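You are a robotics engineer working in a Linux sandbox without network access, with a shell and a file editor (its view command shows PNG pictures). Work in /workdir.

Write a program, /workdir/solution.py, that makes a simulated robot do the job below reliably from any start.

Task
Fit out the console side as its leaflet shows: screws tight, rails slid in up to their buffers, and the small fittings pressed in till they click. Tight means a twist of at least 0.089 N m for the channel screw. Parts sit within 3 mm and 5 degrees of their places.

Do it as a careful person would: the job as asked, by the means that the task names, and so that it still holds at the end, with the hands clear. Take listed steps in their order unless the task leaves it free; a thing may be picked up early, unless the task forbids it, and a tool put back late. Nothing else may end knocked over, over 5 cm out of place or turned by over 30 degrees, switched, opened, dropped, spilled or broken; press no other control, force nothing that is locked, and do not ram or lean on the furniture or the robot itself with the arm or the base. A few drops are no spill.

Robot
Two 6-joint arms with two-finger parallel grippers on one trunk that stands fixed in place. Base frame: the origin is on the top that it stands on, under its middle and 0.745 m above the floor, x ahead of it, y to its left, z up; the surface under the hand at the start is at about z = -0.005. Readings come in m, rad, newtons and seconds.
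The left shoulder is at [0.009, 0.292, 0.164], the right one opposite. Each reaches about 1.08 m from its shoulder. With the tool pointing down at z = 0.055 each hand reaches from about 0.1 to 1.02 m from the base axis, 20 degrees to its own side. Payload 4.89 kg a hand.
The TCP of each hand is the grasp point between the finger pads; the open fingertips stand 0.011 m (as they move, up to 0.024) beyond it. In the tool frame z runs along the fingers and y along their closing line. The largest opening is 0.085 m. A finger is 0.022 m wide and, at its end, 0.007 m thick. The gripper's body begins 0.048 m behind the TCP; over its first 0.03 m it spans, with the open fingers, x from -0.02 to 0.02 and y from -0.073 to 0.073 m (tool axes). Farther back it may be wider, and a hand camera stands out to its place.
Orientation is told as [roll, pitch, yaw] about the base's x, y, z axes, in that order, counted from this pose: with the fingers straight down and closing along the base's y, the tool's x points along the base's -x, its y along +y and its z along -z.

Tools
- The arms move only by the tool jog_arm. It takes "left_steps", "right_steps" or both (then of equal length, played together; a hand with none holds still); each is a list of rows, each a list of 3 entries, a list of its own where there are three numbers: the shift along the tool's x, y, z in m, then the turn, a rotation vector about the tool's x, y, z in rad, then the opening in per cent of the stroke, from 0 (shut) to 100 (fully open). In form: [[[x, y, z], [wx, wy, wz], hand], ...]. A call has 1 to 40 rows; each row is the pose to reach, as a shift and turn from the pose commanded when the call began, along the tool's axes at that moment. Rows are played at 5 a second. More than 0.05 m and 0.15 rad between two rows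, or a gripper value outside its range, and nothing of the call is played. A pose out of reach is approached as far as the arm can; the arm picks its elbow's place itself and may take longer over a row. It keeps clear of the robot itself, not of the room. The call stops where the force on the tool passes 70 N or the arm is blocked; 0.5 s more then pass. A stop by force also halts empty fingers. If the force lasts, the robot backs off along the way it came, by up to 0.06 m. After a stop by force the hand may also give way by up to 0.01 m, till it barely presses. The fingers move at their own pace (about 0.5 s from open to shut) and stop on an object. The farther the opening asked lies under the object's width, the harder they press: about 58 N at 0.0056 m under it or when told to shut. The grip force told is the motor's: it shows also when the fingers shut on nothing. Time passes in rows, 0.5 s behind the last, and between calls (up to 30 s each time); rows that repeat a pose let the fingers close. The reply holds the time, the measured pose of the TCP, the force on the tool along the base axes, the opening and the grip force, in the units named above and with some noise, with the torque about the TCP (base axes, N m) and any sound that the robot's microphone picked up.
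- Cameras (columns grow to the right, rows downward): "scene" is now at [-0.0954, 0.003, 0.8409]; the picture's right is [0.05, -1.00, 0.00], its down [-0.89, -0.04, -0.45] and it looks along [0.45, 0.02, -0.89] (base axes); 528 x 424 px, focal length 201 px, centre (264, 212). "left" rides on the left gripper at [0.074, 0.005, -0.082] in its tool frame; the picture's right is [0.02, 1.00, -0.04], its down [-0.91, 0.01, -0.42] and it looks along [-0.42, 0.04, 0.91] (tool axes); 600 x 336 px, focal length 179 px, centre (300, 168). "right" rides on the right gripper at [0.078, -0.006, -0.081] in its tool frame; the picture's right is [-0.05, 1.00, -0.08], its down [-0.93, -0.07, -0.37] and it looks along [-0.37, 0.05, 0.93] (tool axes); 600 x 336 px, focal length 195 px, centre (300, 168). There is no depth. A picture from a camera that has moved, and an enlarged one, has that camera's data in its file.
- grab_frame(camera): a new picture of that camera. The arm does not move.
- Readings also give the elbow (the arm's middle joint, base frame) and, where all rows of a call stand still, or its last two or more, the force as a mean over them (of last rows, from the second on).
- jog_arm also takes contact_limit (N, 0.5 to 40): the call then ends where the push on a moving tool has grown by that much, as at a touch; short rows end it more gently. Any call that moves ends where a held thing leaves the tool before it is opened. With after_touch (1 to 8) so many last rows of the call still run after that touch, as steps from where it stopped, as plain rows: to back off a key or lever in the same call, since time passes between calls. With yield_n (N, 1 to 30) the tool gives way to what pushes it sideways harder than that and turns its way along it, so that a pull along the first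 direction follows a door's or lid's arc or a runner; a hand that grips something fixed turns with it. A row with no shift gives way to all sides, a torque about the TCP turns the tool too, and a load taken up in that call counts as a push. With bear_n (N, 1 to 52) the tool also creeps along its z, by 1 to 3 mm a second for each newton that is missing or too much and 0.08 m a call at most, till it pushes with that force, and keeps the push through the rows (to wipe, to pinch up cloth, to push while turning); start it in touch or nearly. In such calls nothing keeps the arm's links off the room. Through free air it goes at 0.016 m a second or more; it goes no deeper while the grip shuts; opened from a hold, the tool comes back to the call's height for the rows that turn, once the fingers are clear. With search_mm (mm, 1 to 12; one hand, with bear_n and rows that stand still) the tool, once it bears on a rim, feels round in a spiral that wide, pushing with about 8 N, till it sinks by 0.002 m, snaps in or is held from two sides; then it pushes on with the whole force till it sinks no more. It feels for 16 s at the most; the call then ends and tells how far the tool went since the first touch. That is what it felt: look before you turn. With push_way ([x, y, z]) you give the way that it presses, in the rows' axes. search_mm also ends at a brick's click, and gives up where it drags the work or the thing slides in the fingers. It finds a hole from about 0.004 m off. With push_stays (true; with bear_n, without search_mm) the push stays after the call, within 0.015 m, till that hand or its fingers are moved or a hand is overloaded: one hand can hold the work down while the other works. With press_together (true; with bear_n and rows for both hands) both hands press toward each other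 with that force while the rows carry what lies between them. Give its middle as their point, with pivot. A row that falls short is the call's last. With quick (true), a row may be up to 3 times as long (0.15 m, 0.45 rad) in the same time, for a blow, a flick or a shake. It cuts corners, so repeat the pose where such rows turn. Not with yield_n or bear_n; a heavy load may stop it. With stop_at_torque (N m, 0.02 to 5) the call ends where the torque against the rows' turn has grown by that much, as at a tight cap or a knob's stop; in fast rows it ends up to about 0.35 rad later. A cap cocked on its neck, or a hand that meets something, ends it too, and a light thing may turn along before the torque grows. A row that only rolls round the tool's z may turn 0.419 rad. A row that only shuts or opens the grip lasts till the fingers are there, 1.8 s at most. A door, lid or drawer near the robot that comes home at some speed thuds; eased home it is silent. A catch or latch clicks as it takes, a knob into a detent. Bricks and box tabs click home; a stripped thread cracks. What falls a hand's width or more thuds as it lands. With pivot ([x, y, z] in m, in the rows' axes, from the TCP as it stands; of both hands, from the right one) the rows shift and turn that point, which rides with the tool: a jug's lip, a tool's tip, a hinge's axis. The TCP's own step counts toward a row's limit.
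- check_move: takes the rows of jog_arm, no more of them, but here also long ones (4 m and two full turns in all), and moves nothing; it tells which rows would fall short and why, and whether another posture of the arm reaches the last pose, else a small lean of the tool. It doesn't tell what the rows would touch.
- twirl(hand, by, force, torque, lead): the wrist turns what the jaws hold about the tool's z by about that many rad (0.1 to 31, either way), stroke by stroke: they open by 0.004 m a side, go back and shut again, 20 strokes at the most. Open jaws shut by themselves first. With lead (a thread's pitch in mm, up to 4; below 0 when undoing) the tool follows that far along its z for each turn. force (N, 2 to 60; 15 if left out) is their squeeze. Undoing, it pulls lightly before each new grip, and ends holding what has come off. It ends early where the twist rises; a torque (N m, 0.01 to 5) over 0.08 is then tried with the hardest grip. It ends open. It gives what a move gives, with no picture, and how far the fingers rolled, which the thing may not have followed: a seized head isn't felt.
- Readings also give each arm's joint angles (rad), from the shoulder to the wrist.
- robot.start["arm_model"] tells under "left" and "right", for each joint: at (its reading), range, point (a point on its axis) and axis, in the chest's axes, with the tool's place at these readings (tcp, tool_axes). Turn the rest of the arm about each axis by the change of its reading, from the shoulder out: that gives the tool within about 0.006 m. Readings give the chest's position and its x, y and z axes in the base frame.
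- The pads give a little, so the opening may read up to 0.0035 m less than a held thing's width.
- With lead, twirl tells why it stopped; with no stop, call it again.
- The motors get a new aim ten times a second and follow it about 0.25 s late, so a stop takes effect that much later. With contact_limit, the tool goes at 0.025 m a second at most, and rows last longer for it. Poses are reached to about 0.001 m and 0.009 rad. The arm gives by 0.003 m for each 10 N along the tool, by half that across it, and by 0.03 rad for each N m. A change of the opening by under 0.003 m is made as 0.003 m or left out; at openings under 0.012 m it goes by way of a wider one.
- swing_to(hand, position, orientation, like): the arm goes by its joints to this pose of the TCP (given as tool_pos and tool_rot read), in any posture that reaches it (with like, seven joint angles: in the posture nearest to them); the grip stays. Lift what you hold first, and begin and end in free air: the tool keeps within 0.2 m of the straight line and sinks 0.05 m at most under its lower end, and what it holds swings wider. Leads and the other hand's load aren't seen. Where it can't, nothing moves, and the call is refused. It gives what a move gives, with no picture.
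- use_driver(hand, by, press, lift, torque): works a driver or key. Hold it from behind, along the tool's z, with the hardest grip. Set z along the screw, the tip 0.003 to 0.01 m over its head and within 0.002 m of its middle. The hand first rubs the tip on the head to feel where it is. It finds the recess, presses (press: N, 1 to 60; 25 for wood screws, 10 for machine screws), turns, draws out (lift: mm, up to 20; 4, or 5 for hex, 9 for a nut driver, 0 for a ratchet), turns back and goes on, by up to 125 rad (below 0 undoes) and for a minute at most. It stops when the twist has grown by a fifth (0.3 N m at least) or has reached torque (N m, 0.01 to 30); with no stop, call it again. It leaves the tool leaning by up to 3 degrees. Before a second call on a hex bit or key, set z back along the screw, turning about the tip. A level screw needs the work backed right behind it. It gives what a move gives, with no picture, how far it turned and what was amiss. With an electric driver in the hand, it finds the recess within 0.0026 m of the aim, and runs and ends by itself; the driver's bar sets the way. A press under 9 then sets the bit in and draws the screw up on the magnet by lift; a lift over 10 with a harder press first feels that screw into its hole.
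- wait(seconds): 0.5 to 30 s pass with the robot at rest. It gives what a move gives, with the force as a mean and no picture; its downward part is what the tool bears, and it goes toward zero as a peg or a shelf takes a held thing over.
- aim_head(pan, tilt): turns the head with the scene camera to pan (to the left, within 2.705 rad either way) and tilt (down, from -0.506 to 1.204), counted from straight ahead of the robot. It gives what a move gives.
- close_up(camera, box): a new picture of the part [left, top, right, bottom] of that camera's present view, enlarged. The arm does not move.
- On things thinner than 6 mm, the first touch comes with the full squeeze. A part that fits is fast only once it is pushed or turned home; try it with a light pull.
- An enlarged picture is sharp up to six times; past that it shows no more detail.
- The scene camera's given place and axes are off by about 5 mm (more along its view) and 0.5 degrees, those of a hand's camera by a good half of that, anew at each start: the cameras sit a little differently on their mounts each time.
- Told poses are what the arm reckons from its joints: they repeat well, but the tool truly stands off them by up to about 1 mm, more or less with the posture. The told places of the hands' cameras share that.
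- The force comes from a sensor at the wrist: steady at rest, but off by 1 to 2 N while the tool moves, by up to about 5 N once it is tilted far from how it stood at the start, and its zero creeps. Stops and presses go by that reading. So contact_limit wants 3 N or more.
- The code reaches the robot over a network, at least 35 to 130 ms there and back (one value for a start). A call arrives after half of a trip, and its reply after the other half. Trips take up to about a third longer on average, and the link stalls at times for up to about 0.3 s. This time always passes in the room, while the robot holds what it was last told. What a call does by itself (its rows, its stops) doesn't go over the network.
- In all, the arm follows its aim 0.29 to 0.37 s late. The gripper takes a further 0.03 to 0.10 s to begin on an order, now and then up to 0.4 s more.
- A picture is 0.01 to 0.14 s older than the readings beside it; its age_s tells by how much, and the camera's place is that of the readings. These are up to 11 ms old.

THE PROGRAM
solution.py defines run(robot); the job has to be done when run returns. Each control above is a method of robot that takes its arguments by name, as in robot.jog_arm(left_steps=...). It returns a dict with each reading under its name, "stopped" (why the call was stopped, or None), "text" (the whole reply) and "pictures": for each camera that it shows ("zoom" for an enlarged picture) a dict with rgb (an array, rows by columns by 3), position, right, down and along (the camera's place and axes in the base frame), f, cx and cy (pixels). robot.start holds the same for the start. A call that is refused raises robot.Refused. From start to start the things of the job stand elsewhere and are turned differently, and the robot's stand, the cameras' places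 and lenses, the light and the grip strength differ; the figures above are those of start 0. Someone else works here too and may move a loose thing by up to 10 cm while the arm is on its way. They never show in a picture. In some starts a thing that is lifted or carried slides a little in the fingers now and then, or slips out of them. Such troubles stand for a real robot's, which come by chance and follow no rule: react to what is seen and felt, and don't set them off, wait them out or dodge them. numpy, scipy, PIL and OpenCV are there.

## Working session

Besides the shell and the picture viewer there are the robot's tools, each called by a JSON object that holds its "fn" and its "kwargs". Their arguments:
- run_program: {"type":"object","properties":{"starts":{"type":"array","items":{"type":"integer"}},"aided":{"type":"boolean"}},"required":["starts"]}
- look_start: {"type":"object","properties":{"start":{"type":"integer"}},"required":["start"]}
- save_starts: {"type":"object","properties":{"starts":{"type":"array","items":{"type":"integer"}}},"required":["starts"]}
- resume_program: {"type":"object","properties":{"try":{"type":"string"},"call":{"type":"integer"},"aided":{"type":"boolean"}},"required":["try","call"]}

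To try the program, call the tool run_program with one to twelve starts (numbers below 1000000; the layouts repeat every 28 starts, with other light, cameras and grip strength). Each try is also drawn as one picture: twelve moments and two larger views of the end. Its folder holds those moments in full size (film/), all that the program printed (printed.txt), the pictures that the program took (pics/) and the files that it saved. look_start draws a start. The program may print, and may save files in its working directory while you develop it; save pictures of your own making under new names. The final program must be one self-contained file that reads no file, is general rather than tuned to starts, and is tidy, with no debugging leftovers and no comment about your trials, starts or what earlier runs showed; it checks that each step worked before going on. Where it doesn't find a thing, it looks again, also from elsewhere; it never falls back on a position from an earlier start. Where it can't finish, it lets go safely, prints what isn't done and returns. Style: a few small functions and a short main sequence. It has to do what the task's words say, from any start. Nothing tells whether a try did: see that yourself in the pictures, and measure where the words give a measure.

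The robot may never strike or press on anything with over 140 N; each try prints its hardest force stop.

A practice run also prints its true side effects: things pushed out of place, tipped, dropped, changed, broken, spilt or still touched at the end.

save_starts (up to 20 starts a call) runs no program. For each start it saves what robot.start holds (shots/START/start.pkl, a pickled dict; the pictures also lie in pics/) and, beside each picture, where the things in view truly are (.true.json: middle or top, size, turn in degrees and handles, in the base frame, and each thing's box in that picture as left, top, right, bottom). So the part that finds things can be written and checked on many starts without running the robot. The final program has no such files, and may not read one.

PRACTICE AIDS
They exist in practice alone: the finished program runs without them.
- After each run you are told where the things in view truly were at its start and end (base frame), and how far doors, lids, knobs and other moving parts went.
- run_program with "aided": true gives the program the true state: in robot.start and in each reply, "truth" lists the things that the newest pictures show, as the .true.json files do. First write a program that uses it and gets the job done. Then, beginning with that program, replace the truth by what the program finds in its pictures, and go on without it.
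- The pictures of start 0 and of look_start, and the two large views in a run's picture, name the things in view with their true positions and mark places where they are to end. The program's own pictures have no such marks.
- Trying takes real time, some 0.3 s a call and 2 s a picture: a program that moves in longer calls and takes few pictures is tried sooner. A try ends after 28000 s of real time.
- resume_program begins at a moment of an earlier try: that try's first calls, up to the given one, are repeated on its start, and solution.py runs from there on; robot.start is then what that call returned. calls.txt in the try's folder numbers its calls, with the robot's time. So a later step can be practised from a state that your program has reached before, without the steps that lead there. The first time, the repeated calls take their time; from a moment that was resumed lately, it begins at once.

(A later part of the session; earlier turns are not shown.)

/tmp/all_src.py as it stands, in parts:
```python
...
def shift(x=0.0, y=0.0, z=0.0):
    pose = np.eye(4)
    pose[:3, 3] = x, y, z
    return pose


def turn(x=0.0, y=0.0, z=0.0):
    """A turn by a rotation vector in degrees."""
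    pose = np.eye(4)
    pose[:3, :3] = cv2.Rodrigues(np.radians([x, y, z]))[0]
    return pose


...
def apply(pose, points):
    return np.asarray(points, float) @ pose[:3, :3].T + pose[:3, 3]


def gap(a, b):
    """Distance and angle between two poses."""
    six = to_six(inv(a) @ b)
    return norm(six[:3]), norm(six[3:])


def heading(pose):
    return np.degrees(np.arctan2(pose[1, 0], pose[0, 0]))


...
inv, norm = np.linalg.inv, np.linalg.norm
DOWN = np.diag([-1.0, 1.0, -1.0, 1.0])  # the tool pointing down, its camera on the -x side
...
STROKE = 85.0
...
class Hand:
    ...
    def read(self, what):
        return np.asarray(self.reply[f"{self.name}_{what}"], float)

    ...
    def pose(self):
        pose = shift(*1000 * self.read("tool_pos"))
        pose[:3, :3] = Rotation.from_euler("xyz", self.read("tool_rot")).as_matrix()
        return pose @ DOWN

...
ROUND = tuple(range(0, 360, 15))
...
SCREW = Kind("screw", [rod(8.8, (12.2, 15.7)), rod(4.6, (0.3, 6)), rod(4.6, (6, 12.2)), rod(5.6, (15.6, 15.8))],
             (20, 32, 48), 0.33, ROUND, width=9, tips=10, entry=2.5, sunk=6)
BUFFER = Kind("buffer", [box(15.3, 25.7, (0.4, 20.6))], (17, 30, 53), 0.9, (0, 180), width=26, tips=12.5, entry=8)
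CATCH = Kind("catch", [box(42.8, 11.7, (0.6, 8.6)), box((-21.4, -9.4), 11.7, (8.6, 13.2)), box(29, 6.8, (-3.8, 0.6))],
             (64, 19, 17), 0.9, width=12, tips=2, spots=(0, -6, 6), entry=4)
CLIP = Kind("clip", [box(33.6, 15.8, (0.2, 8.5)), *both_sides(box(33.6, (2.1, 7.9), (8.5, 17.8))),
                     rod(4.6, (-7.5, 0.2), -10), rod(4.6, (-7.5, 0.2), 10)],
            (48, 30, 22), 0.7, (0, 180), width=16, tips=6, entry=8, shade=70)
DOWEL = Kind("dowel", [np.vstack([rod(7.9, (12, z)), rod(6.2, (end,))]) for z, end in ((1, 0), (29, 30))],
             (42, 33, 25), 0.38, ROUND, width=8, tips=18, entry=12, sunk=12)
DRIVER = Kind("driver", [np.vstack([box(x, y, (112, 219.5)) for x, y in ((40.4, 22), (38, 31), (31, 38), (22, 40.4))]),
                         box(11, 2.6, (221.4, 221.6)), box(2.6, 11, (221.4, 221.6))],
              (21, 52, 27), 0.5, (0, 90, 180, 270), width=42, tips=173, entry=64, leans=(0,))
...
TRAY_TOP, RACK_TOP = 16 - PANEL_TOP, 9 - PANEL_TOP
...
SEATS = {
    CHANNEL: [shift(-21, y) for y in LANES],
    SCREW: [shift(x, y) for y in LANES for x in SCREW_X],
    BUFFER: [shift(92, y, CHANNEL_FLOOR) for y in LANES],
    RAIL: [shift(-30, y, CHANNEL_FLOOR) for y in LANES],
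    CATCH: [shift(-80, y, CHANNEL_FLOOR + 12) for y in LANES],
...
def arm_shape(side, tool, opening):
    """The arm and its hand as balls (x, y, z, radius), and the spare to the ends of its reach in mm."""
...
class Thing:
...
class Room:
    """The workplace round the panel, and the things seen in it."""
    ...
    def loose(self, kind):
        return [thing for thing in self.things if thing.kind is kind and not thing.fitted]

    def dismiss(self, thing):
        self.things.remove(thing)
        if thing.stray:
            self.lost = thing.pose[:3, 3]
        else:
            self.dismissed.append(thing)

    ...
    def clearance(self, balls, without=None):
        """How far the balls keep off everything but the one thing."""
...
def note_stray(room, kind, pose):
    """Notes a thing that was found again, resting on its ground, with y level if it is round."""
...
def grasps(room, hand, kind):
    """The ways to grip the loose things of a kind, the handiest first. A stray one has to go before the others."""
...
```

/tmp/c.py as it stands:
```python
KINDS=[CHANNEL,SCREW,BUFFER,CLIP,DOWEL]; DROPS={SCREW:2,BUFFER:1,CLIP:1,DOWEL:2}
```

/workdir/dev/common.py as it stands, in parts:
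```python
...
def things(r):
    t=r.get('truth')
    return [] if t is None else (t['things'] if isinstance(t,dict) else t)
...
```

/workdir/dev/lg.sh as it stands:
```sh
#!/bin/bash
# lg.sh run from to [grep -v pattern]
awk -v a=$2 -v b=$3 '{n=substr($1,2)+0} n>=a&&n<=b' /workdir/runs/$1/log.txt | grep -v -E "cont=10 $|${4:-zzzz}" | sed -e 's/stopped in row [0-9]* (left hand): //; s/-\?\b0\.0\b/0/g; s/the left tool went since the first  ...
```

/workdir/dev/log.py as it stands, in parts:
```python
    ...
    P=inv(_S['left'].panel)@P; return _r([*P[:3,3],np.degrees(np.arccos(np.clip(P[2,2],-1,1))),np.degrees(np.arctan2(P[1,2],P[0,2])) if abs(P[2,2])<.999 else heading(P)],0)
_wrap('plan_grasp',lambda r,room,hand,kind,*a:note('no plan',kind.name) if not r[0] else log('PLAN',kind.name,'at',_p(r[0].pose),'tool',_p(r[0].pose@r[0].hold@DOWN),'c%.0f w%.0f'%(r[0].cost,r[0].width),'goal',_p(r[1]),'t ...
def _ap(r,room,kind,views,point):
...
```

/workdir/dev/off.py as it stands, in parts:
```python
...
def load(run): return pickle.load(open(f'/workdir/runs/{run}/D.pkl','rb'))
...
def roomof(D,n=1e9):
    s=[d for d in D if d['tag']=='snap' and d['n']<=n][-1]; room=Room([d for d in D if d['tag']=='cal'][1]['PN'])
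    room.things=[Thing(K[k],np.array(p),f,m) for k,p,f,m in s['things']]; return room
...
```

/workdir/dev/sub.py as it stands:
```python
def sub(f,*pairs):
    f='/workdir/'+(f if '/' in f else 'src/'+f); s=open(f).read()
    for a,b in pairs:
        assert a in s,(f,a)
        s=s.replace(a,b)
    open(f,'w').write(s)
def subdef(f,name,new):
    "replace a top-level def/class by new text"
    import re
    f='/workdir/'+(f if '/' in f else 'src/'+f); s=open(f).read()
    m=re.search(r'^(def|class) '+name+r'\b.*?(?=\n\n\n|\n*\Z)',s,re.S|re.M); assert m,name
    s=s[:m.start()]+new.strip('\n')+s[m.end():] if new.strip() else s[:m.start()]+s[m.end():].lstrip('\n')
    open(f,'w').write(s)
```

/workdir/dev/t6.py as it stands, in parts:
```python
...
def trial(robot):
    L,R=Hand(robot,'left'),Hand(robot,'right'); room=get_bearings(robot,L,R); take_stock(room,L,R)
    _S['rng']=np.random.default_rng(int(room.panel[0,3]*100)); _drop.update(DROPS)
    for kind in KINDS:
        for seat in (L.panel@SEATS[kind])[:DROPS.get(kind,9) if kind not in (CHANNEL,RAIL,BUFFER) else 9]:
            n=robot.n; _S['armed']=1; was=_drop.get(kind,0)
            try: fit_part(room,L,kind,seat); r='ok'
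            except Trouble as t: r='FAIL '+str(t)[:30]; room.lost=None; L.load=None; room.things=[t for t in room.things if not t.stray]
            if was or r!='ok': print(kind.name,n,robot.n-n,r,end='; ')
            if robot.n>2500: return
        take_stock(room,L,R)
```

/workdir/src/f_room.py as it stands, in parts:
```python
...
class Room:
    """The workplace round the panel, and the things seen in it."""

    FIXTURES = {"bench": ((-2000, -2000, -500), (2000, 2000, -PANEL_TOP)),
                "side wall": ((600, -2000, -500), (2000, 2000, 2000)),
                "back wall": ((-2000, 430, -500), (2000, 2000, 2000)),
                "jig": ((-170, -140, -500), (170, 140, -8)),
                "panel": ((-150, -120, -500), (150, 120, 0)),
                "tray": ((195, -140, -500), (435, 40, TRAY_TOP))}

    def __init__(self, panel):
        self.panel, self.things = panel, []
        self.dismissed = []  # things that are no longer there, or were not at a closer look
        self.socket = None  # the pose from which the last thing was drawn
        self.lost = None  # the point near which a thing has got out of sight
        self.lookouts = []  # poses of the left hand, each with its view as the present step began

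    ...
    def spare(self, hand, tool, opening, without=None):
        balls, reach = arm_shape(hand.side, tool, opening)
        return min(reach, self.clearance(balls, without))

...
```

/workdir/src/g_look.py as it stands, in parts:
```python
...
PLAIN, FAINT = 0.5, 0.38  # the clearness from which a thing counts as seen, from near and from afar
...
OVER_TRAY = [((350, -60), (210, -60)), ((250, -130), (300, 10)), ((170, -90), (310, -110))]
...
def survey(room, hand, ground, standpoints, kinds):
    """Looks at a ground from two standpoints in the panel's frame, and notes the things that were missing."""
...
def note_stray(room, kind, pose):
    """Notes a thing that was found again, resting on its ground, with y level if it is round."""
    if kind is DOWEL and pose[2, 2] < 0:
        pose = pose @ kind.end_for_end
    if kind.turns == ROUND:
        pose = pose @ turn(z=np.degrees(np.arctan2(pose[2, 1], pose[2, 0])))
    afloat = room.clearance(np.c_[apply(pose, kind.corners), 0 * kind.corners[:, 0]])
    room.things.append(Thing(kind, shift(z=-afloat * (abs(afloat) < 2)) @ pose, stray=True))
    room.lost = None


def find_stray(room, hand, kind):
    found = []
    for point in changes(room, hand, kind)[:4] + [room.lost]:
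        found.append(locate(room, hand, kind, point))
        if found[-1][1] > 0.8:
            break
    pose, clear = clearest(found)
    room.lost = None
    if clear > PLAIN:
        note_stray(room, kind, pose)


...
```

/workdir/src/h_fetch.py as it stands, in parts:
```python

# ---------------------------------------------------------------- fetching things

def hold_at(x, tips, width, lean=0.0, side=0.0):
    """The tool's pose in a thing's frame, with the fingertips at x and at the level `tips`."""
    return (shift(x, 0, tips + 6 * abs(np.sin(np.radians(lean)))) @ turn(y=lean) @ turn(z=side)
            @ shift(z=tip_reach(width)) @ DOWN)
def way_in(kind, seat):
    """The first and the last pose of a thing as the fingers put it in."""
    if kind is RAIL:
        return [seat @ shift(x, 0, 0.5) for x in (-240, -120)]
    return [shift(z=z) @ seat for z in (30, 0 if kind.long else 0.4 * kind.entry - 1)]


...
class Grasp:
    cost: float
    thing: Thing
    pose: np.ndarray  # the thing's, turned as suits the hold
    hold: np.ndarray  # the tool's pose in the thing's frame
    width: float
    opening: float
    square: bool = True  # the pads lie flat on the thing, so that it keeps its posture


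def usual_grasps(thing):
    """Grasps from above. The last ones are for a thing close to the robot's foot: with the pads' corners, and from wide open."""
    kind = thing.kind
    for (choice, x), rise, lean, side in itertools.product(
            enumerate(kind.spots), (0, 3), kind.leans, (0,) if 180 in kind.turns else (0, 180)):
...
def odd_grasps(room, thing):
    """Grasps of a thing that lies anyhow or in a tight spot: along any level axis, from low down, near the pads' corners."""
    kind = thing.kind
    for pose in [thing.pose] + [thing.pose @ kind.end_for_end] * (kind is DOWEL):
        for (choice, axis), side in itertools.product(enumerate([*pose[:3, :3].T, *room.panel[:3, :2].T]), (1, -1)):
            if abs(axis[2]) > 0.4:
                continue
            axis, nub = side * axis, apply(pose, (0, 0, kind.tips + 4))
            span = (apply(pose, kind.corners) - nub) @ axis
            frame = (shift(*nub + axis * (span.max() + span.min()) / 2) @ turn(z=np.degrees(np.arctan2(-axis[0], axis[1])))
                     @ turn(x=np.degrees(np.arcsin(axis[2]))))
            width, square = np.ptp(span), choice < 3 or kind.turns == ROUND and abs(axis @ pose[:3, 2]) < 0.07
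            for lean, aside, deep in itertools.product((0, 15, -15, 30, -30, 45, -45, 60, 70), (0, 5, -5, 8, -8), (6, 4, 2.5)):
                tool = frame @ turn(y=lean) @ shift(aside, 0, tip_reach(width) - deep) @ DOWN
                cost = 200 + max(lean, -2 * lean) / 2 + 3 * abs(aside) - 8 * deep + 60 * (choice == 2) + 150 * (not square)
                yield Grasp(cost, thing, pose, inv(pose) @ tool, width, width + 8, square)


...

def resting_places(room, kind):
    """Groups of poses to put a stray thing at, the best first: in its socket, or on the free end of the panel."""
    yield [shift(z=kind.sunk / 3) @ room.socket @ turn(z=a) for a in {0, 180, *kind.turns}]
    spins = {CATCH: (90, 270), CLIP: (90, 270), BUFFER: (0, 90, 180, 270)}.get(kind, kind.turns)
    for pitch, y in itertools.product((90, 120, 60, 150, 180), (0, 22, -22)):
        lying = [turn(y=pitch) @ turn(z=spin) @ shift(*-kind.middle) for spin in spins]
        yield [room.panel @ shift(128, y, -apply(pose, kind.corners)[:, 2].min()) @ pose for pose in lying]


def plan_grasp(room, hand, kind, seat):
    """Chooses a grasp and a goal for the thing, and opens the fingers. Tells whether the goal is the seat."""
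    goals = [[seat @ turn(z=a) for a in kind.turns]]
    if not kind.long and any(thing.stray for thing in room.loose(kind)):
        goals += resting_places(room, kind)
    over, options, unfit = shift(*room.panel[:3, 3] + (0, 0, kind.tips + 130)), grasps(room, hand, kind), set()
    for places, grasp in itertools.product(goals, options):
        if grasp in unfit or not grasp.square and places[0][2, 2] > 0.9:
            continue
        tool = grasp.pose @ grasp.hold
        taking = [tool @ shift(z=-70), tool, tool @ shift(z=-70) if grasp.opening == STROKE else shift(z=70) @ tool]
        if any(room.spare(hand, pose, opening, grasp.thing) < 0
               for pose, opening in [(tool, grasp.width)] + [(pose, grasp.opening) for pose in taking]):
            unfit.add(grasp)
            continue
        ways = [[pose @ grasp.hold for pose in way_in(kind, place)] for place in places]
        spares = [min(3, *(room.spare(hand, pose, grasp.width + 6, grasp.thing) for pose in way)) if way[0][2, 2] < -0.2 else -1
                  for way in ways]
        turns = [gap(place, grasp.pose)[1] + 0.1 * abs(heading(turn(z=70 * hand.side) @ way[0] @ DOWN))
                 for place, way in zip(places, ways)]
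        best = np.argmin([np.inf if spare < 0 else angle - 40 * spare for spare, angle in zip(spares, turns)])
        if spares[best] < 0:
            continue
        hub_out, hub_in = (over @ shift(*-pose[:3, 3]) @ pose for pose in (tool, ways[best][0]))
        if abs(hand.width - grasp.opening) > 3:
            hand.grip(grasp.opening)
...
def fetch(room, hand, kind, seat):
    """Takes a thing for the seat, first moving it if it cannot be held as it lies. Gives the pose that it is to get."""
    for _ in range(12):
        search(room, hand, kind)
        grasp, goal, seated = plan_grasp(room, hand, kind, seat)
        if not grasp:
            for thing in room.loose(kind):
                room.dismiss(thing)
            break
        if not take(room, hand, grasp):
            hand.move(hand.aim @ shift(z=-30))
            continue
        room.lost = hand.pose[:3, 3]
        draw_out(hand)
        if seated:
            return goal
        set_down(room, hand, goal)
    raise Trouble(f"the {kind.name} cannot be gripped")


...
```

View /tmp/m.png

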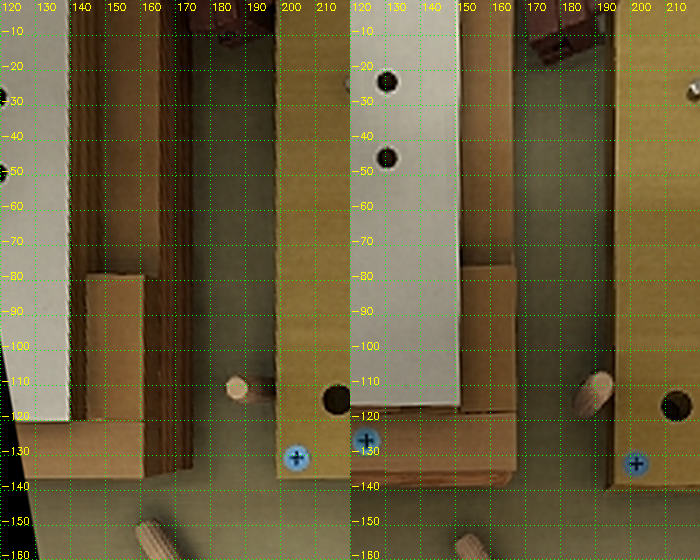

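```bash
cd /workdir && cat > /tmp/e.py <<'E'
exec(open('dev/sub.py').read())
sub('f_room.py',('''                "jig": ((-170, -140, -500), (170, 140, -8)),
''','''                "jig": ((-167, -137, -500), (167, 137, -18)),
                "near stops": ((-167, -137, -500), (167, -76, -8)),
                "far stops": ((-167, 76, -500), (167, 137, -8)),
'''),('((195, -140, -500), (435, 40, TRAY_TOP))','((195, -139, -500), (435, 40, TRAY_TOP))'))
sub('h_fetch.py',('(0, 5, -5, 8, -8), (6, 4, 2.5)','range(-8, 9, 4), (6, 4, 2.5)'),
('''        spares = [min(3, *(room.spare(hand, pose, grasp.width + 6, grasp.thing) for pose in way)) if way[0][2, 2] < -0.2 else -1
                  for way in ways]''','''        steep = 0.25 if kind is DRIVER else 0.66
        spares = [min(3, *(room.spare(hand, pose, grasp.width + 6, grasp.thing) for pose in way)) if way[0][2, 2] < -steep else -1
                  for way in ways]'''))
E
python3 /tmp/e.py; ./build.sh dev/log.py /tmp/c.py dev/t6.py
```

```text
(no output)
```

{"fn": "run_program", "kwargs": {"starts": [3], "aided": true}}

```text
start 3: the program ran to its end; ended at 4885 s after 2814 calls; force stops 0; side effects: none; picture: runs/048_start3/film.png
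truly, at the start (base frame, m): runner channel middle [0.189, 0.327, 0.008], turned -95.0 degrees; runner rail middle [0.343, 0.335, 0.017], turned -87.0 degrees; runner channel middle [0.279, 0.323, 0.008], turned -88.0 degrees; runner rail middle [0.453, 0.368, 0.017], turned -102.0 degrees; runner buffer middle [0.296, -0.221, 0.022], turned -101.0 degrees; release catch middle [0.359, -0.269, 0.016], turned -87.0 degrees; panel clip middle [0.318, -0.331, 0.016], turned 3.0 degrees; runner buffer middle [0.317, -0.261, 0.022], turned -99.0 degrees; release catch middle [0.364, -0.359, 0.016], turned -87.0 degrees; panel clip middle [0.322, -0.396, 0.016], turned 3.0 degrees; fluted dowel middle [0.223, -0.261, 0.014], turned -87.0 degrees; fluted dowel middle [0.225, -0.301, 0.014], turned -87.0 degrees; cross screwdriver middle [0.563, -0.212, 0.096], turned -95.0 degrees; electric cross screwdriver middle [0.554, -0.296, 0.154], turned -95.0 degrees; console side middle [0.324, 0.0, 0.028], turned -87.0 degrees; console side leaflet middle [0.633, 0.114, 0.128], turned -87.0 degrees
truly, at the end (base frame, m): runner channel middle [0.368, 0.023, 0.041], turned -87.0 degrees; runner rail middle [0.343, 0.335, 0.017], turned -87.0 degrees; runner channel middle [0.279, 0.018, 0.041], turned -87.0 degrees; runner rail middle [0.453, 0.368, 0.017], turned -102.0 degrees; runner buffer middle [0.296, -0.221, 0.022], turned -101.0 degrees; release catch middle [0.359, -0.269, 0.016], turned -87.0 degrees; panel clip middle [0.318, -0.331, 0.016], turned 3.0 degrees; runner buffer middle [0.317, -0.261, 0.022], turned -99.0 degrees; release catch middle [0.364, -0.359, 0.016], turned -87.0 degrees; panel clip middle [0.322, -0.396, 0.016], turned 3.0 degrees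; channel screw middle [0.327, -0.178, -0.002], turned -16.0 degrees; channel screw middle [0.324, -0.109, 0.04], turned -163.0 degrees; channel screw middle [0.271, -0.344, 0.013], turned -87.0 degrees; channel screw middle [0.274, -0.394, 0.013], turned -87.0 degrees; fluted dowel middle [0.221, -0.221, 0.014], turned -87.0 degrees; fluted dowel middle [0.223, -0.261, 0.014], turned -87.0 degrees
truly, parts that move: way bar (green end pushed in: it drives in; red: o slides from -5 (shut) to 5 (open) mm: 5 at the start, 5 to 5 on the way, 5 at the end; electric cross screwdriver shaft turns from 0 (shut) to 360 (open) degrees: 0.1 at the start, 0.1 to 0.1 on the way, 0.1 at the end
screw 148 1466 FAIL the left arm was stopped in ro; screw 1614 1200 FAIL the left arm was stopped in ro; calls 2814 cpu 1619 real 4802
```

```bash
cd /workdir && dev/lg.sh 048_start3 140 700 | cut -c1-160 | head -42; echo; dev/lg.sh 048_start3 1614 1900 | cut -c1-160 | head -24
```

```text
#148 FOLLOW [325.0 -0.5 -86.8] true
#148 PART screw
#150 PLAN screw at [240 -73 -32 0 0] tool [240 -73 2 0 0] c1 w9 goal [-91 -45 0 0 -0] tool [-91 -45 34 0 -0]
#153 spot screw 1.40 [-0.2 -0.2 0 0 0 0] true[0.3 -0.6 0]t0
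#155 spot screw 1.68 [0 -0.1 0 0 0 0] true[0.3 -0.6 0]t0
#164 DROP screw [27 -55 75 180 -180]
#164 !! TROUBLE dropped
#177 CHANGES [54 3 4] [-38 26 11] [-25 58 18] [-18 27 11]
#186 LOCATE screw 1.59 [52 13 1 77 -84] true[-1.3 0 0.4]t78
#190 PLAN screw at [52 13 2 77 -84] tool [53 3 27 0 -84] c200 w9 goal [120 -0 4 90 -0] tool [135 0 26 13 -0]
#193 spot screw 1.80 [0.1 0.7 -0.4 -0.5 0 -0.1] true[0 -0.5 0.5]t78
#195 spot screw 1.57 [0.1 -0.1 -0.2 -0.5 0 -0.1] true[-0.1 -0.5 0.8]t78
#203 jog l [120.3 0.8 5.0] F [-1 -0 4] w8.7 cont=5 
#214 LOCATE screw 1.77 [120 1 2 77 1] true[-0.6 0 -0.2]t78
#215 PLAN screw at [120 1 2 77 1] tool [126 1 25 0 1] c192 w9 goal [120 -0 4 90 -0] tool [131 0 26 13 -0]
#218 spot screw 1.87 [0.1 0.1 -0.5 -0.4 0 -0.1] true[0 -0.1 0.2]t78
#220 spot screw 1.74 [0.1 -0.1 -0.5 0.1 0 0] true[-0.1 0.1 0.7]t78
#228 jog l [120.0 0.4 5.0] F [-0 -1 2] w8.7 cont=5 
#239 LOCATE screw 1.82 [119 0 2 83 1] true[-0.5 -0.5 0.4]t78
#240 PLAN screw at [119 0 3 83 1] tool [133 0 26 0 1] c180 w9 goal [120 -0 4 90 -0] tool [137 -0 26 7 0]
#243 spot screw 1.95 [0 0 -0.3 0.4 0 0] true[0.1 0.6 0.6]t78
#245 spot screw 1.80 [0 0 -0.1 0.1 0 0] true[0.1 0.6 0.8]t78
#253 jog l [120.0 0.7 5.3] F [-0 -0 3] w8.7 cont=5 
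#264 LOCATE screw 1.79 [119 1 2 78 1] true[-0.4 0.1 -0.5]t78
#265 PLAN screw at [119 1 2 78 1] tool [125 1 25 0 1] c193 w9 goal [120 -0 4 90 -0] tool [130 -0 26 12 0]
#268 spot screw 1.88 [0.1 -0.1 -0.4 -0.3 0 -0.1] true[0.2 0 -0.1]t78
#270 spot screw 1.70 [0 0 -0.1 -0.4 0 -0.1] true[0.2 -0.1 0]t78
#278 jog l [120.0 1.1 4.8] F [-0 -1 1] w8.7 cont=5 
#289 LOCATE screw 1.81 [119 1 2 76 2] true[-0.3 -0.1 -0.1]t78
#290 PLAN screw at [119 1 2 76 2] tool [125 1 26 0 2] c192 w9 goal [120 -0 4 90 -0] tool [131 -0 26 14 0]
#293 spot screw 1.90 [0.2 0.3 -0.7 -0.3 0 -0.1] true[-0.2 -0.2 0.5]t78
#295 spot screw 1.66 [0.1 -0.2 -0.2 -0.2 0 0] true[-0.3 0 0.7]t78
#303 jog l [119.9 0.7 6.8] F [-0 -1 0] w8.7 cont=5 touch
#314 LOCATE screw 1.86 [119 1 2 78 1] true[-0.7 0.1 0]t78
#315 PLAN screw at [119 1 2 78 1] tool [125 1 25 0 1] c193 w9 goal [120 -0 4 90 -0] tool [130 -0 26 12 0]
#318 spot screw 1.91 [0.2 0.2 -0.8 -0.2 0 0] true[0 -0.2 0.6]t78
#320 spot screw 1.60 [0 -0.2 -0.1 -0.5 0 -0.1] true[-0.1 -0.1 0.8]t78
#328 jog l [119.8 0.1 5.3] F [-0 -1 1] w8.7 cont=5 touch
#339 LOCATE screw 1.78 [120 0 2 77 -0] true[-0.4 -0.4 0]t78
#340 PLAN screw at [120 0 2 77 -0] tool [126 0 25 0 0] c193 w9 goal [120 -0 4 90 -0] tool [131 -0 26 13 0]
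#343 spot screw 1.88 [0.1 0.3 -0.6 0.2 0 0] true[-0.1 0.2 0.6]t78
#345 spot screw 1.69 [0.1 -0.2 -0.4 0.1 0 0] true[-0.2 0.4 0.9]t78

#1614 PART screw
#1616 PLAN screw at [290 -73 -32 0 0] tool [290 -73 2 0 0] c1 w9 goal [24 -45 0 0 -0] tool [24 -45 34 0 -0]
#1619 spot screw 1.41 [-1.0 -0.7 0 0 0 0] true[0.5 -0.2 0]t0
#1621 spot screw 1.69 [0 0.1 0 0 0 0] true[0.5 -0.3 0]t0
#1630 DROP screw [289 -73 55 180 -180]
#1630 !! TROUBLE dropped
#1643 CHANGES [290 -112 -24] [177 -9 -31] [387 226 11] [288 -72 -17]
#1652 LOCATE screw 1.99 [288 -122 -25 77 91] true[-0.8 -0.4 0.1]t78
#1656 PLAN screw at [288 -122 -24 77 91] tool [288 -116 -1 0 90] c199 w9 goal [120 -0 4 90 -0] tool [131 0 26 13 0]
#1659 spot screw 2.11 [0 0.1 -0.2 0.2 0 0.1] true[0 0.1 0.1]t78
#1661 spot screw 1.63 [0.1 -0.4 -0.5 -0.4 0 -0.1] true[0.1 -0.6 -0.3]t78
#1666 !! TROUBLE the left arm does not get to its aim
#1671 jog l [289.2 -123.2 -8.6] F [-1 -1 2] w7.5 cont=5 touch
#1682 LOCATE screw 2.23 [283 -115 -24 74 48] true[0 -0.1 0]t78
#1683 PLAN screw at [283 -115 -24 74 48] tool [289 -108 2 0 48] c195 w9 goal [120 -0 4 90 -0] tool [136 0 26 16 -0]
#1686 spot screw 2.18 [0.1 -0.2 -0.2 -0.3 0 -0.1] true[-0.4 0.3 0.1]t78
#1688 spot screw 2.00 [0.2 0.1 -0.6 0.3 0 0.1] true[-0.6 0.3 0.7]t78
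#1692 !! not taken screw w16.8 False
#1702 CHANGES [284 -104 -24] [177 -9 -31] [288 -72 -17] [242 -72 -24]
#1711 LOCATE screw 2.39 [279 -112 -24 76 62] true[0.5 -0.4 -1.0]t78
#1713 PLAN screw at [279 -112 -24 76 62] tool [281 -107 -0 0 62] c197 w9 goal [120 -0 4 90 -0] tool [131 -0 26 14 0]
#1716 spot screw 2.31 [0.1 0 -0.3 -0.3 0 -0.1] true[-0.9 0.3 -0.8]t78
#1718 spot screw 2.03 [0.1 0.1 -0.5 -0.6 0 -0.2] true[-1.0 0.1 -0.4]t78
#1719 jog l [280.9 -107.0 4.7] F [-0 -0 4] w16.5 cont=10 touch
```

```bash
cd /workdir && cat >> dev/off.py <<'E'
def fakehand(room,side=1):
    class H:
        aim=room.panel@shift(0,0,200); width=20
        def grip(o): pass
        def reaches(*a): return True
    H.side=side; return H
def pp(room,P): P=inv(room.panel)@P; return np.round([*P[:3,3],np.degrees(np.arccos(np.clip(P[2,2],-1,1))),np.degrees(np.arctan2(P[1,2],P[0,2]))]).astype(int)
E
cat > /tmp/a.py <<'E'
exec(open('dev/off.py').read())
D=load('048_start3'); room=roomof(D,214); d=[d for d in D if d['tag']=='any' and d['n']==214][0]; room.panel=room.panel; H=fakehand(room)
note_stray(room,SCREW,d['P']); t=room.things[-1]; sock=room.panel@shift(240,-72,-30)
for g in grasps(room,H,SCREW):
    tool=g.pose@g.hold; 
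    if g.square and g.width<10 and g.hold[2,2]<-.66 and tool[2,0]>0:
        b,r=arm_shape(1,tool,g.width); c=[room.clearance(b[i:i+1],t) for i in range(len(b))]
        if min(c[10:-6])>-.5: print(pp(room,tool@DOWN),'reach %.0f'%r,'min %.1f'%min(c),np.argmin(c),len(b),'sock %.1f seat %.1f'%tuple(max(room.spare(H,s@turn(z=a)@g.hold,15,t) for a in ROUND) for s in (sock,room.panel@SEATS[SCREW][0])))
E
python3 /tmp/a.py; dev/lg.sh 048_start3 1661 1667; sed -n 1662,1670p runs/048_start3/calls.txt; grep -c "not taken" runs/048_start3/log.txt;  grep -E "TROUBLE|not taken" runs/048_start3/log.txt | cut -d' ' -f3-11 | sed 's/w1[0-9.]*//' | sort | uniq -c
```

```text
[146   2  21  60   1] reach 31 min 0.0 22 42 sock -1.1 seat -3.5
[146   1  21  60   0] reach 33 min 0.0 22 42 sock -1.4 seat -3.3
[137   1  27  30   1] reach 143 min 0.7 22 42 sock -6.2 seat -4.2
[141   1  26  30   1] reach 143 min -0.0 22 42 sock -2.3 seat -4.9
[137   1  27  30   0] reach 142 min 0.7 22 42 sock -6.5 seat -4.0
[141   1  26  30   0] reach 142 min -0.0 22 42 sock -2.5 seat -4.8
[148   2  19  70   1] reach -2 min 0.7 22 42 sock 1.8 seat -1.1
[148   1  19  70   0] reach -0 min 0.7 22 42 sock 1.5 seat -1.0
[143   1  25  45   1] reach 85 min 0.7 22 42 sock -3.1 seat -4.9
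[143   1  25  45   0] reach 87 min 0.7 22 42 sock -3.4 seat -4.8
[138   1  28  30   1] reach 143 min 2.0 22 42 sock -5.2 seat -4.7
[138   1  28  30   0] reach 142 min 2.0 22 42 sock -5.5 seat -4.4
[147   2  22  60   1] reach 29 min 1.0 22 42 sock 0.8 seat -1.9
[147   1  22  60   0] reach 31 min 1.0 22 42 sock 0.6 seat -1.8
[144   1  26  45   1] reach 84 min 1.8 22 42 sock -1.9 seat -4.5
[144   1  26  45   0] reach 86 min 1.8 22 42 sock -2.1 seat -4.3
[150   2  20  70   1] reach -4 min 1.4 22 42 sock 3.8 seat 0.8
[150   1  20  70   0] reach -2 min 1.4 22 42 sock 3.5 seat 0.7
[149   2  23  60   1] reach 27 min 1.8 22 42 sock 2.2 seat -0.6
[149   1  23  60   0] reach 29 min 1.8 22 42 sock 2.0 seat -0.6
[152   2  20  70   1] reach -6 min 1.9 22 42 sock 5.3 seat 1.6
[152   1  20  70   0] reach -4 min 1.9 22 42 sock 5.0 seat 1.7
#1661 spot screw 1.63 [0.1 -0.4 -0.5 -0.4 0 -0.1] true[0.1 -0.6 -0.3]t78
#1666 !! TROUBLE the left arm does not get to its aim
1662 2869.8 s jog_arm
1663 2871.1 s jog_arm
1664 2872.4 s jog_arm
1665 2872.5 s check_move
1666 2874.0 s jog_arm
1667 2875.1 s wait
1668 2875.2 s check_move
1669 2878.0 s jog_arm
1670 2879.5 s jog_arm
3
      2 TROUBLE dropped
      1 TROUBLE the left arm does not get to its
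      1 TROUBLE the left arm was stopped in row 4
      1 TROUBLE the left arm was stopped in row 7
      7 TROUBLE the screw cannot be gripped
      3 not taken screw  False
```

```bash
cd /workdir && grep -n -B5 -A1 "TROUBLE the left arm was" runs/048_start3/log.txt | cut -c1-210 | grep -v spot; cat > /tmp/a.py <<'E'
exec(open('dev/off.py').read())
R={}
for run in ['041_start9','042_start1','042_start7','042_start10','046_start12','046_start15','046_start16','046_start17','046_start18','046_start41','046_start32','034_start5']:
    room=roomof(load(run),690); H=fakehand(room); room.things=[t for t in room.things if t.fitted or t.margin]
    for spot in ((128,0),(55,94),(-55,94),(55,-94),(-55,-94),(-130,0)):
        for h in range(0,360,45):
            flat=room.panel@shift(*spot,12)@turn(z=h)@turn(y=70)@shift(z=22)@DOWN
            R.setdefault((spot,h),[]).append(min(room.spare(H,flat@shift(z=-b),30) for b in (0,30,60)))
for k,v in R.items():
    if (np.array(v)>0).sum()>3: print(k,np.round(v).astype(int))
E
python3 /tmp/a.py
```

```text
399-#1604    jog l [124.4 -1.0 25.6] F [-1 -1 3] w15.6 cont=10 
400-#1610    jog l [119.5 -0.4 19.8] F [-1 -2 2] w0.0 stopped in row 7 (left hand): the held thing left the tool; the commanded pose is now the measured one
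401-#1610 !! STOP stopped in row 7 (left hand): the held thing left the tool; the commanded pose is now the measured one
402:#1610 !! TROUBLE the left arm was stopped in row 7 (left hand): the held thing left the tool; the commanded pose is n
403-#1614 PART screw
--
692-#2804    jog l [124.3 -0.3 25.5] F [0 -2 5] w15.6 cont=10 
693-#2810    jog l [119.0 0.5 53.0] F [1 -2 4] w0.0 stopped in row 4 (left hand): the held thing left the tool; the commanded pose is now the measured one
694-#2810 !! STOP stopped in row 4 (left hand): the held thing left the tool; the commanded pose is now the measured one
695:#2810 !! TROUBLE the left arm was stopped in row 4 (left hand): the held thing left the tool; the commanded pose is n
((55, -94), 270) [2 2 2 2 2 2 2 2 2 2 2 2]
((55, -94), 315) [  2   2 -66   2 -67 -77 -78   2   2   2   2   2]
((-55, -94), 270) [2 2 2 2 2 2 2 2 2 2 2 2]
((-55, -94), 315) [-4 -4 -4 -4  2 -4  2 -4  2  2  2 -4]
```

```bash
cd /workdir && cat > /tmp/e.py <<'E'
exec(open('dev/sub.py').read())
subdef('h_fetch.py','grasps','''def grasps(room, hand, things):
    """The grasps of the things that leave room for the hand, the handiest first."""
    options = []
    for rank, thing in enumerate(sorted(things, key=lambda thing: gap(thing.pose, hand.aim)[0])):
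        odd = not thing.kind.long and (thing.stray or thing.kind in (CATCH, CLIP))
        for grasp in [*(usual_grasps(thing) if thing.pose[2, 2] > 0.8 else ()), *(odd_grasps(room, thing) if odd else ())]:
            yaw = heading(turn(z=40 + 40 * hand.side) @ grasp.pose @ grasp.hold @ DOWN)
            grasp.cost += abs(yaw) / 12 + 3 * rank
            options.append(grasp)
    for grasp in sorted(options, key=lambda grasp: grasp.cost):
        way = grasp.way()
        if all(room.spare(hand, tool, opening, grasp.thing) >= 0
               for tool, opening in [(way[1], grasp.width)] + [(tool, grasp.opening) for tool in way]):
            yield grasp
''')
sub('h_fetch.py',('''so that it keeps its posture
''','''so that it keeps its posture

    def way(self):
        """The tool's poses before, at and after the grip."""
        tool = self.pose @ self.hold
        return tool @ shift(z=-60), tool, tool @ shift(z=-60) if self.opening == STROKE else shift(z=70) @ tool
'''))
subdef('h_fetch.py','resting_places','''def first_plan(room, hand, things, places):
    """The handiest grasp by which the arm can take one of the things to one of the places, and that place."""
    kind, refused = things[0].kind, set()
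    over, steep = shift(*room.panel[:3, 3] + (0, 0, kind.tips + 130)), 0.25 if kind is DRIVER else 0.66
    for grasp in grasps(room, hand, things):
        ways = [[pose @ grasp.hold for pose in way_in(kind, place)] for place in places]
        spares = [min(3, *(room.spare(hand, tool, grasp.width + 6, grasp.thing) for tool in way))
                  if way[0][2, 2] < -steep and (grasp.square or place[2, 2] < 0.9) else -1 for place, way in zip(places, ways)]
        turns = [gap(place, grasp.pose)[1] + 0.1 * abs(heading(turn(z=70 * hand.side) @ way[0] @ DOWN))
                 for place, way in zip(places, ways)]
        best = np.argmin([np.inf if spare < 0 else angle - 40 * spare for spare, angle in zip(spares, turns)])
        taking, putting = grasp.way(), ways[best]
        postures = np.round([taking[0][:3, :3], putting[0][:3, :3]], 1).tobytes()
        if spares[best] < 0 or grasp.thing.stray and postures in refused:
            continue
        hub_out, hub_in = (over @ shift(*-tool[:3, 3]) @ tool for tool in (taking[0], putting[0]))
        if abs(hand.width - grasp.opening) > 3:
            hand.grip(grasp.opening)
        if hand.reaches(shift(z=70) @ hand.aim, hub_out, *taking, hub_out, hub_in, *putting):
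            return grasp, places[best]
        refused.add(postures)
    return None


def lying_at(kind, place, pitch):
    """The poses of a thing that rests on a place with its top pitched toward the place's x."""
    spins = {CATCH: (90, 270), CLIP: (90, 270), BUFFER: (0, 90, 180, 270)}.get(kind, kind.turns)
    poses = [turn(y=pitch) @ turn(z=spin) @ shift(*-kind.middle) for spin in spins]
    return [place @ shift(z=-apply(pose, kind.corners)[:, 2].min()) @ pose for pose in poses]


def plan_detour(room, hand, thing, seats):
    """A plan to put a stray thing in its socket, or else on the panel so that it can be taken on from there."""
    kind, rest = thing.kind, 78 if thing.kind is SCREW else 90
    sockets = [shift(z=kind.sunk / 3) @ room.socket @ turn(z=a) for a in {0, 180, *kind.turns}]
    plan = first_plan(room, hand, [thing], sockets)
    if plan or not any(grasps(room, hand, [thing])):
        return plan
    for yaw, (x, y) in itertools.product((-135, 180, -90, 135, -45, 90, 0), FREE_SPOTS):
        place = room.panel @ shift(x, y) @ turn(z=yaw)
        if first_plan(room, hand, [Thing(kind, lying_at(kind, place, rest)[0], stray=True)], seats + sockets):
            for pitch in (rest, 120, 60, 150, 180):
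                plan = plan or first_plan(room, hand, [thing], lying_at(kind, place, pitch))
        if plan:
            return plan
    return None
''')
subdef('h_fetch.py','plan_grasp','''def plan_grasp(room, hand, kind, seat):
    """Chooses a loose thing, a stray one first, with a grasp and a goal for it, and opens the fingers."""
    strays, seats = [thing for thing in room.loose(kind) if thing.stray], [seat @ turn(z=a) for a in kind.turns]
    plan = first_plan(room, hand, strays or room.loose(kind), seats)
    if not plan and strays and not kind.long:
        plan = plan_detour(room, hand, strays[0], seats)
    if plan:
        plan[0].thing.pose, hand.opening = plan[0].pose, plan[0].opening
    return plan or (None, None)
''')
sub('h_fetch.py',('''        grasp, goal, seated = plan_grasp(room, hand, kind, seat)
        if not grasp:
            for thing in room.loose(kind):
                room.dismiss(thing)
            break''','''        grasp, goal = plan_grasp(room, hand, kind, seat)
        if not grasp:
            for thing in {*room.loose(kind), *room.loose(DOWEL)}:
                room.dismiss(thing)
            room.dismissed.clear()
            break'''),('        if seated:\n','        if gap(goal, seat)[0] < 1:\n'),
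('''fetching things
''','''fetching things

FREE_SPOTS = ((-55, -92), (55, -92), (-55, 92), (55, 92), (128, 0))  # on the panel

'''))
sub('g_look.py',('''def find_stray(room, hand, kind):
    found = []
''','''def find_stray(room, hand, kind):
    """Looks for a lost thing where the workplace has changed, and for the dowels that may stand round it."""
    found = []
'''),('''    room.lost = None
    if clear > PLAIN:
        note_stray(room, kind, pose)
''','''    room.lost = None
    if clear > PLAIN:
        note_stray(room, kind, pose)
        if not room.loose(DOWEL) and apply(inv(room.panel), pose[:3, 3])[0] > 150:
            survey(room, hand, Room.FIXTURES["tray"], OVER_TRAY[0], [DOWEL])
'''))
sub('dev/t6.py',('robot.n>2500','robot.n>1300'))
E
python3 /tmp/e.py; ./build.sh dev/log.py /tmp/c.py dev/t6.py; cat > /tmp/a.py <<'E'
exec(open('dev/off.py').read())
D=load('048_start3'); room=roomof(D,186); d=[d for d in D if d['tag']=='any' and d['n']==186][0]; H=fakehand(room)
note_stray(room,SCREW,d['P']); room.socket=room.panel@shift(240,-72,-32); t=time.time()
g,goal=plan_grasp(room,H,SCREW,room.panel@SEATS[SCREW][0]); print(pp(room,goal),time.time()-t)
g,goal=plan_grasp(room,H,CLIP,room.panel@SEATS[CLIP][0]); print(pp(room,goal),time.time()-t)
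E
python3 /tmp/a.py
```

```text
[  61  -86    2   78 -135] 4.0641865730285645
[131 -45   0   0   0] 4.106343507766724
```

{"fn": "run_program", "kwargs": {"starts": [3,6,11], "aided": true}}

```text
start 3: the program ran to its end; ended at 1544 s after 1027 calls; force stops 0; side effects: none; picture: runs/049_start3/film.png
truly, at the start (base frame, m): runner channel middle [0.189, 0.327, 0.008], turned -95.0 degrees; runner rail middle [0.343, 0.335, 0.017], turned -87.0 degrees; runner channel middle [0.279, 0.323, 0.008], turned -88.0 degrees; runner rail middle [0.453, 0.368, 0.017], turned -102.0 degrees; runner buffer middle [0.296, -0.221, 0.022], turned -101.0 degrees; release catch middle [0.359, -0.269, 0.016], turned -87.0 degrees; panel clip middle [0.318, -0.331, 0.016], turned 3.0 degrees; runner buffer middle [0.317, -0.261, 0.022], turned -99.0 degrees; release catch middle [0.364, -0.359, 0.016], turned -87.0 degrees; panel clip middle [0.322, -0.396, 0.016], turned 3.0 degrees; fluted dowel middle [0.223, -0.261, 0.014], turned -87.0 degrees; fluted dowel middle [0.225, -0.301, 0.014], turned -87.0 degrees; cross screwdriver middle [0.563, -0.212, 0.096], turned -95.0 degrees; electric cross screwdriver middle [0.554, -0.296, 0.154], turned -95.0 degrees; console side middle [0.324, 0.0, 0.028], turned -87.0 degrees; console side leaflet middle [0.633, 0.114, 0.128], turned -87.0 degrees
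truly, at the end (base frame, m): runner channel middle [0.367, 0.023, 0.041], turned -87.0 degrees; runner rail middle [0.343, 0.335, 0.017], turned -87.0 degrees; runner channel middle [0.278, 0.019, 0.041], turned -87.0 degrees; runner rail middle [0.453, 0.368, 0.017], turned -102.0 degrees; runner buffer middle [0.281, -0.119, 0.048], turned -86.0 degrees; release catch middle [0.359, -0.269, 0.016], turned -87.0 degrees; panel clip middle [0.318, -0.331, 0.016], turned 3.0 degrees; runner buffer middle [0.317, -0.261, 0.022], turned -99.0 degrees; release catch middle [0.364, -0.359, 0.016], turned -87.0 degrees; panel clip middle [0.322, -0.396, 0.016], turned 3.0 degrees; channel screw middle [0.274, 0.089, 0.045], turned -68.0 degrees; channel screw middle [0.28, -0.026, 0.044], turned -102.0 degrees; channel screw middle [0.271, -0.344, 0.013], turned -87.0 degrees; channel screw middle [0.274, -0.394, 0.013], turned -87.0 degrees; fluted dowel middle [0.221, -0.221, 0.014], turned -87.0 degrees; fluted dowel middle [0.223, -0.261, 0.014], turned -87.0 degrees
truly, parts that move: way bar (green end pushed in: it drives in; red: o slides from -5 (shut) to 5 (open) mm: 5 at the start, 5 to 5 on the way, 5 at the end; electric cross screwdriver shaft turns from 0 (shut) to 360 (open) degrees: 0.1 at the start, 0.1 to 0.1 on the way, 0.1 at the end
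#94 STOP stopped in row 4 (left hand): the held thing left the tool; the commanded pose is now the measured one
#94 TROUBLE the left arm was stopped in row 4 (left hand): the held thing left the tool; the commanded pose is n
#116 no plan channel
#116 TROUBLE the channel cannot be gripped
#133 no plan channel
#133 TROUBLE the channel cannot be gripped
#153 no plan channel
channel 198 144 FAIL the channel cannot be gripped; screw 352 206 ok; screw 558 58 ok; buffer 626 98 FAIL the left arm does not get to i; buffer 724 4 FAIL the left arm does not get to i; clip 729 288 FAIL the left arm does not get to i; dowel 1018 4 FAIL the left arm does not get to i; dowel 1022 4 FAIL the left arm does not get to i; calls 1027 cpu 709 real 1730

start 6: the program ran to its end; ended at 1578 s after 1054 calls; force stops 0; side effects: none; picture: runs/049_start6/film.png
truly, at the start (base frame, m): runner channel middle [0.221, 0.362, 0.005], turned -98.0 degrees; runner rail middle [0.394, 0.359, 0.014], turned -89.0 degrees; runner channel middle [0.318, 0.347, 0.005], turned -97.0 degrees; runner rail middle [0.466, 0.355, 0.014], turned -89.0 degrees; runner buffer middle [0.315, -0.191, 0.019], turned -89.0 degrees; release catch middle [0.327, -0.242, 0.013], turned -94.0 degrees; panel clip middle [0.279, -0.3, 0.013], turned -4.0 degrees; runner buffer middle [0.276, -0.214, 0.019], turned -105.0 degrees; release catch middle [0.321, -0.332, 0.013], turned -94.0 degrees; panel clip middle [0.275, -0.364, 0.013], turned -4.0 degrees; channel screw middle [0.237, -0.207, 0.01], turned -94.0 degrees; channel screw middle [0.234, -0.257, 0.01], turned -94.0 degrees; channel screw middle [0.231, -0.307, 0.01], turned -94.0 degrees; channel screw middle [0.228,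 -0.357, 0.01], turned -94.0 degrees; electric cross screwdriver middle [0.517, -0.276, 0.151], turned -88.0 degrees; console side leaflet middle [0.592, 0.106, 0.125], turned -97.0 degrees
truly, at the end (base frame, m): runner channel middle [0.369, 0.047, 0.038], turned -94.0 degrees; runner rail middle [0.394, 0.359, 0.014], turned -89.0 degrees; runner channel middle [0.28, 0.053, 0.038], turned -94.0 degrees; runner rail middle [0.466, 0.355, 0.014], turned -89.0 degrees; runner buffer middle [0.297, -0.157, 0.003], turned 87.0 degrees; release catch middle [0.327, -0.242, 0.013], turned -94.0 degrees; panel clip middle [0.25, -0.3, 0.016], turned 9.0 degrees; runner buffer middle [0.362, -0.065, 0.047], turned -93.0 degrees; release catch middle [0.321, -0.332, 0.013], turned -94.0 degrees; panel clip middle [0.27, -0.099, 0.039], turned 86.0 degrees; channel screw middle [0.288, 0.088, 0.04], turned 91.0 degrees; channel screw middle [0.277, 0.008, 0.042], turned 42.0 degrees; channel screw middle [0.231, -0.307, 0.01], turned -94.0 degrees; channel screw middle [0.228, -0.357, 0.01], turned -94.0 degrees; fluted dowel middle [0.196, -0.179, 0.011], turned -94.0 degrees; fluted dowel middle [0.192, -0.218, 0.011], turned -93.0 degrees
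truly, parts that move: way bar (green end pushed in: it drives in; red: o slides from -5 (shut) to 5 (open) mm: 5 at the start, 5 to 5 on the way, 5 at the end; electric cross screwdriver shaft turns from 0 (shut) to 360 (open) degrees: 0.1 at the start, 0.1 to 0.1 on the way, 0.1 at the end
screw 156 82 FAIL the left arm has no free way; screw 238 127 ok; buffer 375 195 FAIL the buffer cannot be gripped; clip 636 70 ok; dowel 716 210 FAIL the left arm does not get to i; dowel 926 110 FAIL the left arm has no free way; calls 1054 cpu 532 real 1598

start 11: the program ran to its end; ended at 2939 s after 1842 calls; force stops 3, the hardest at 70 N; side effects: none; picture: runs/049_start11/film.png
truly, at the start (base frame, m): runner channel middle [0.18, 0.397, 0.01], turned -97.0 degrees; runner rail middle [0.35, 0.411, 0.019], turned -79.0 degrees; runner channel middle [0.272, 0.41, 0.01], turned -84.0 degrees; runner rail middle [0.442, 0.391, 0.019], turned -97.0 degrees; runner buffer middle [0.296, -0.137, 0.023], turned -99.0 degrees; release catch middle [0.32, -0.196, 0.018], turned -90.0 degrees; panel clip middle [0.276, -0.256, 0.018], turned 0.0 degrees; runner buffer middle [0.278, -0.182, 0.023], turned -98.0 degrees; release catch middle [0.32, -0.286, 0.018], turned -90.0 degrees; panel clip middle [0.275, -0.321, 0.018], turned 0.0 degrees; channel screw middle [0.228, -0.166, 0.015], turned -90.0 degrees; channel screw middle [0.228, -0.216, 0.015], turned -90.0 degrees; fluted dowel middle [0.184, -0.301, 0.016], turned -90.0 degrees; fluted dowel middle [0.184, -0.341, 0.016], turned -90.0 degrees; console side leaflet middle [0.59, 0.162, 0.13], turned -84.0 degrees; electric cross screwdriver middle [0.52, -0.228, 0.156], turned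 -106.0 degrees
truly, at the end (base frame, m): runner channel middle [0.346, 0.095, 0.043], turned -90.0 degrees; runner rail middle [0.35, 0.411, 0.019], turned -79.0 degrees; runner channel middle [0.256, 0.096, 0.043], turned -90.0 degrees; runner rail middle [0.442, 0.391, 0.019], turned -97.0 degrees; runner buffer middle [0.255, -0.017, 0.052], turned 84.0 degrees; release catch middle [0.32, -0.196, 0.018], turned -90.0 degrees; panel clip middle [0.255, -0.057, 0.044], turned 90.0 degrees; runner buffer middle [0.345, -0.018, 0.052], turned -91.0 degrees; release catch middle [0.319, -0.286, 0.018], turned -90.0 degrees; panel clip middle [0.275, -0.321, 0.018], turned 0.0 degrees; channel screw middle [0.256, 0.05, 0.046], turned 148.0 degrees; channel screw middle [0.214, -0.108, 0.0], turned 87.0 degrees; channel screw middle [0.228, -0.266, 0.015], turned -90.0 degrees; channel screw middle [0.227, -0.316, 0.015], turned -90.0 degrees; fluted dowel middle [0.185, -0.141, 0.016], turned -90.0 degrees; fluted dowel middle [0.185, -0.181, 0.016], turned -90.0 degrees
truly, parts that move: way bar (green end pushed in: it drives in; red: o slides from -5 (shut) to 5 (open) mm: 5 at the start, 5 to 5 on the way, 5 at the end; electric cross screwdriver shaft turns from 0 (shut) to 360 (open) degrees: 0.1 at the start, 0.1 to 0.1 on the way, 0.1 at the end
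screw 173 666 FAIL the left arm does not get to i; screw 839 125 ok; buffer 974 120 ok; clip 1138 97 ok; dowel 1245 597 FAIL the dowel cannot be gripped; calls 1842 cpu 1086 real 3032
```

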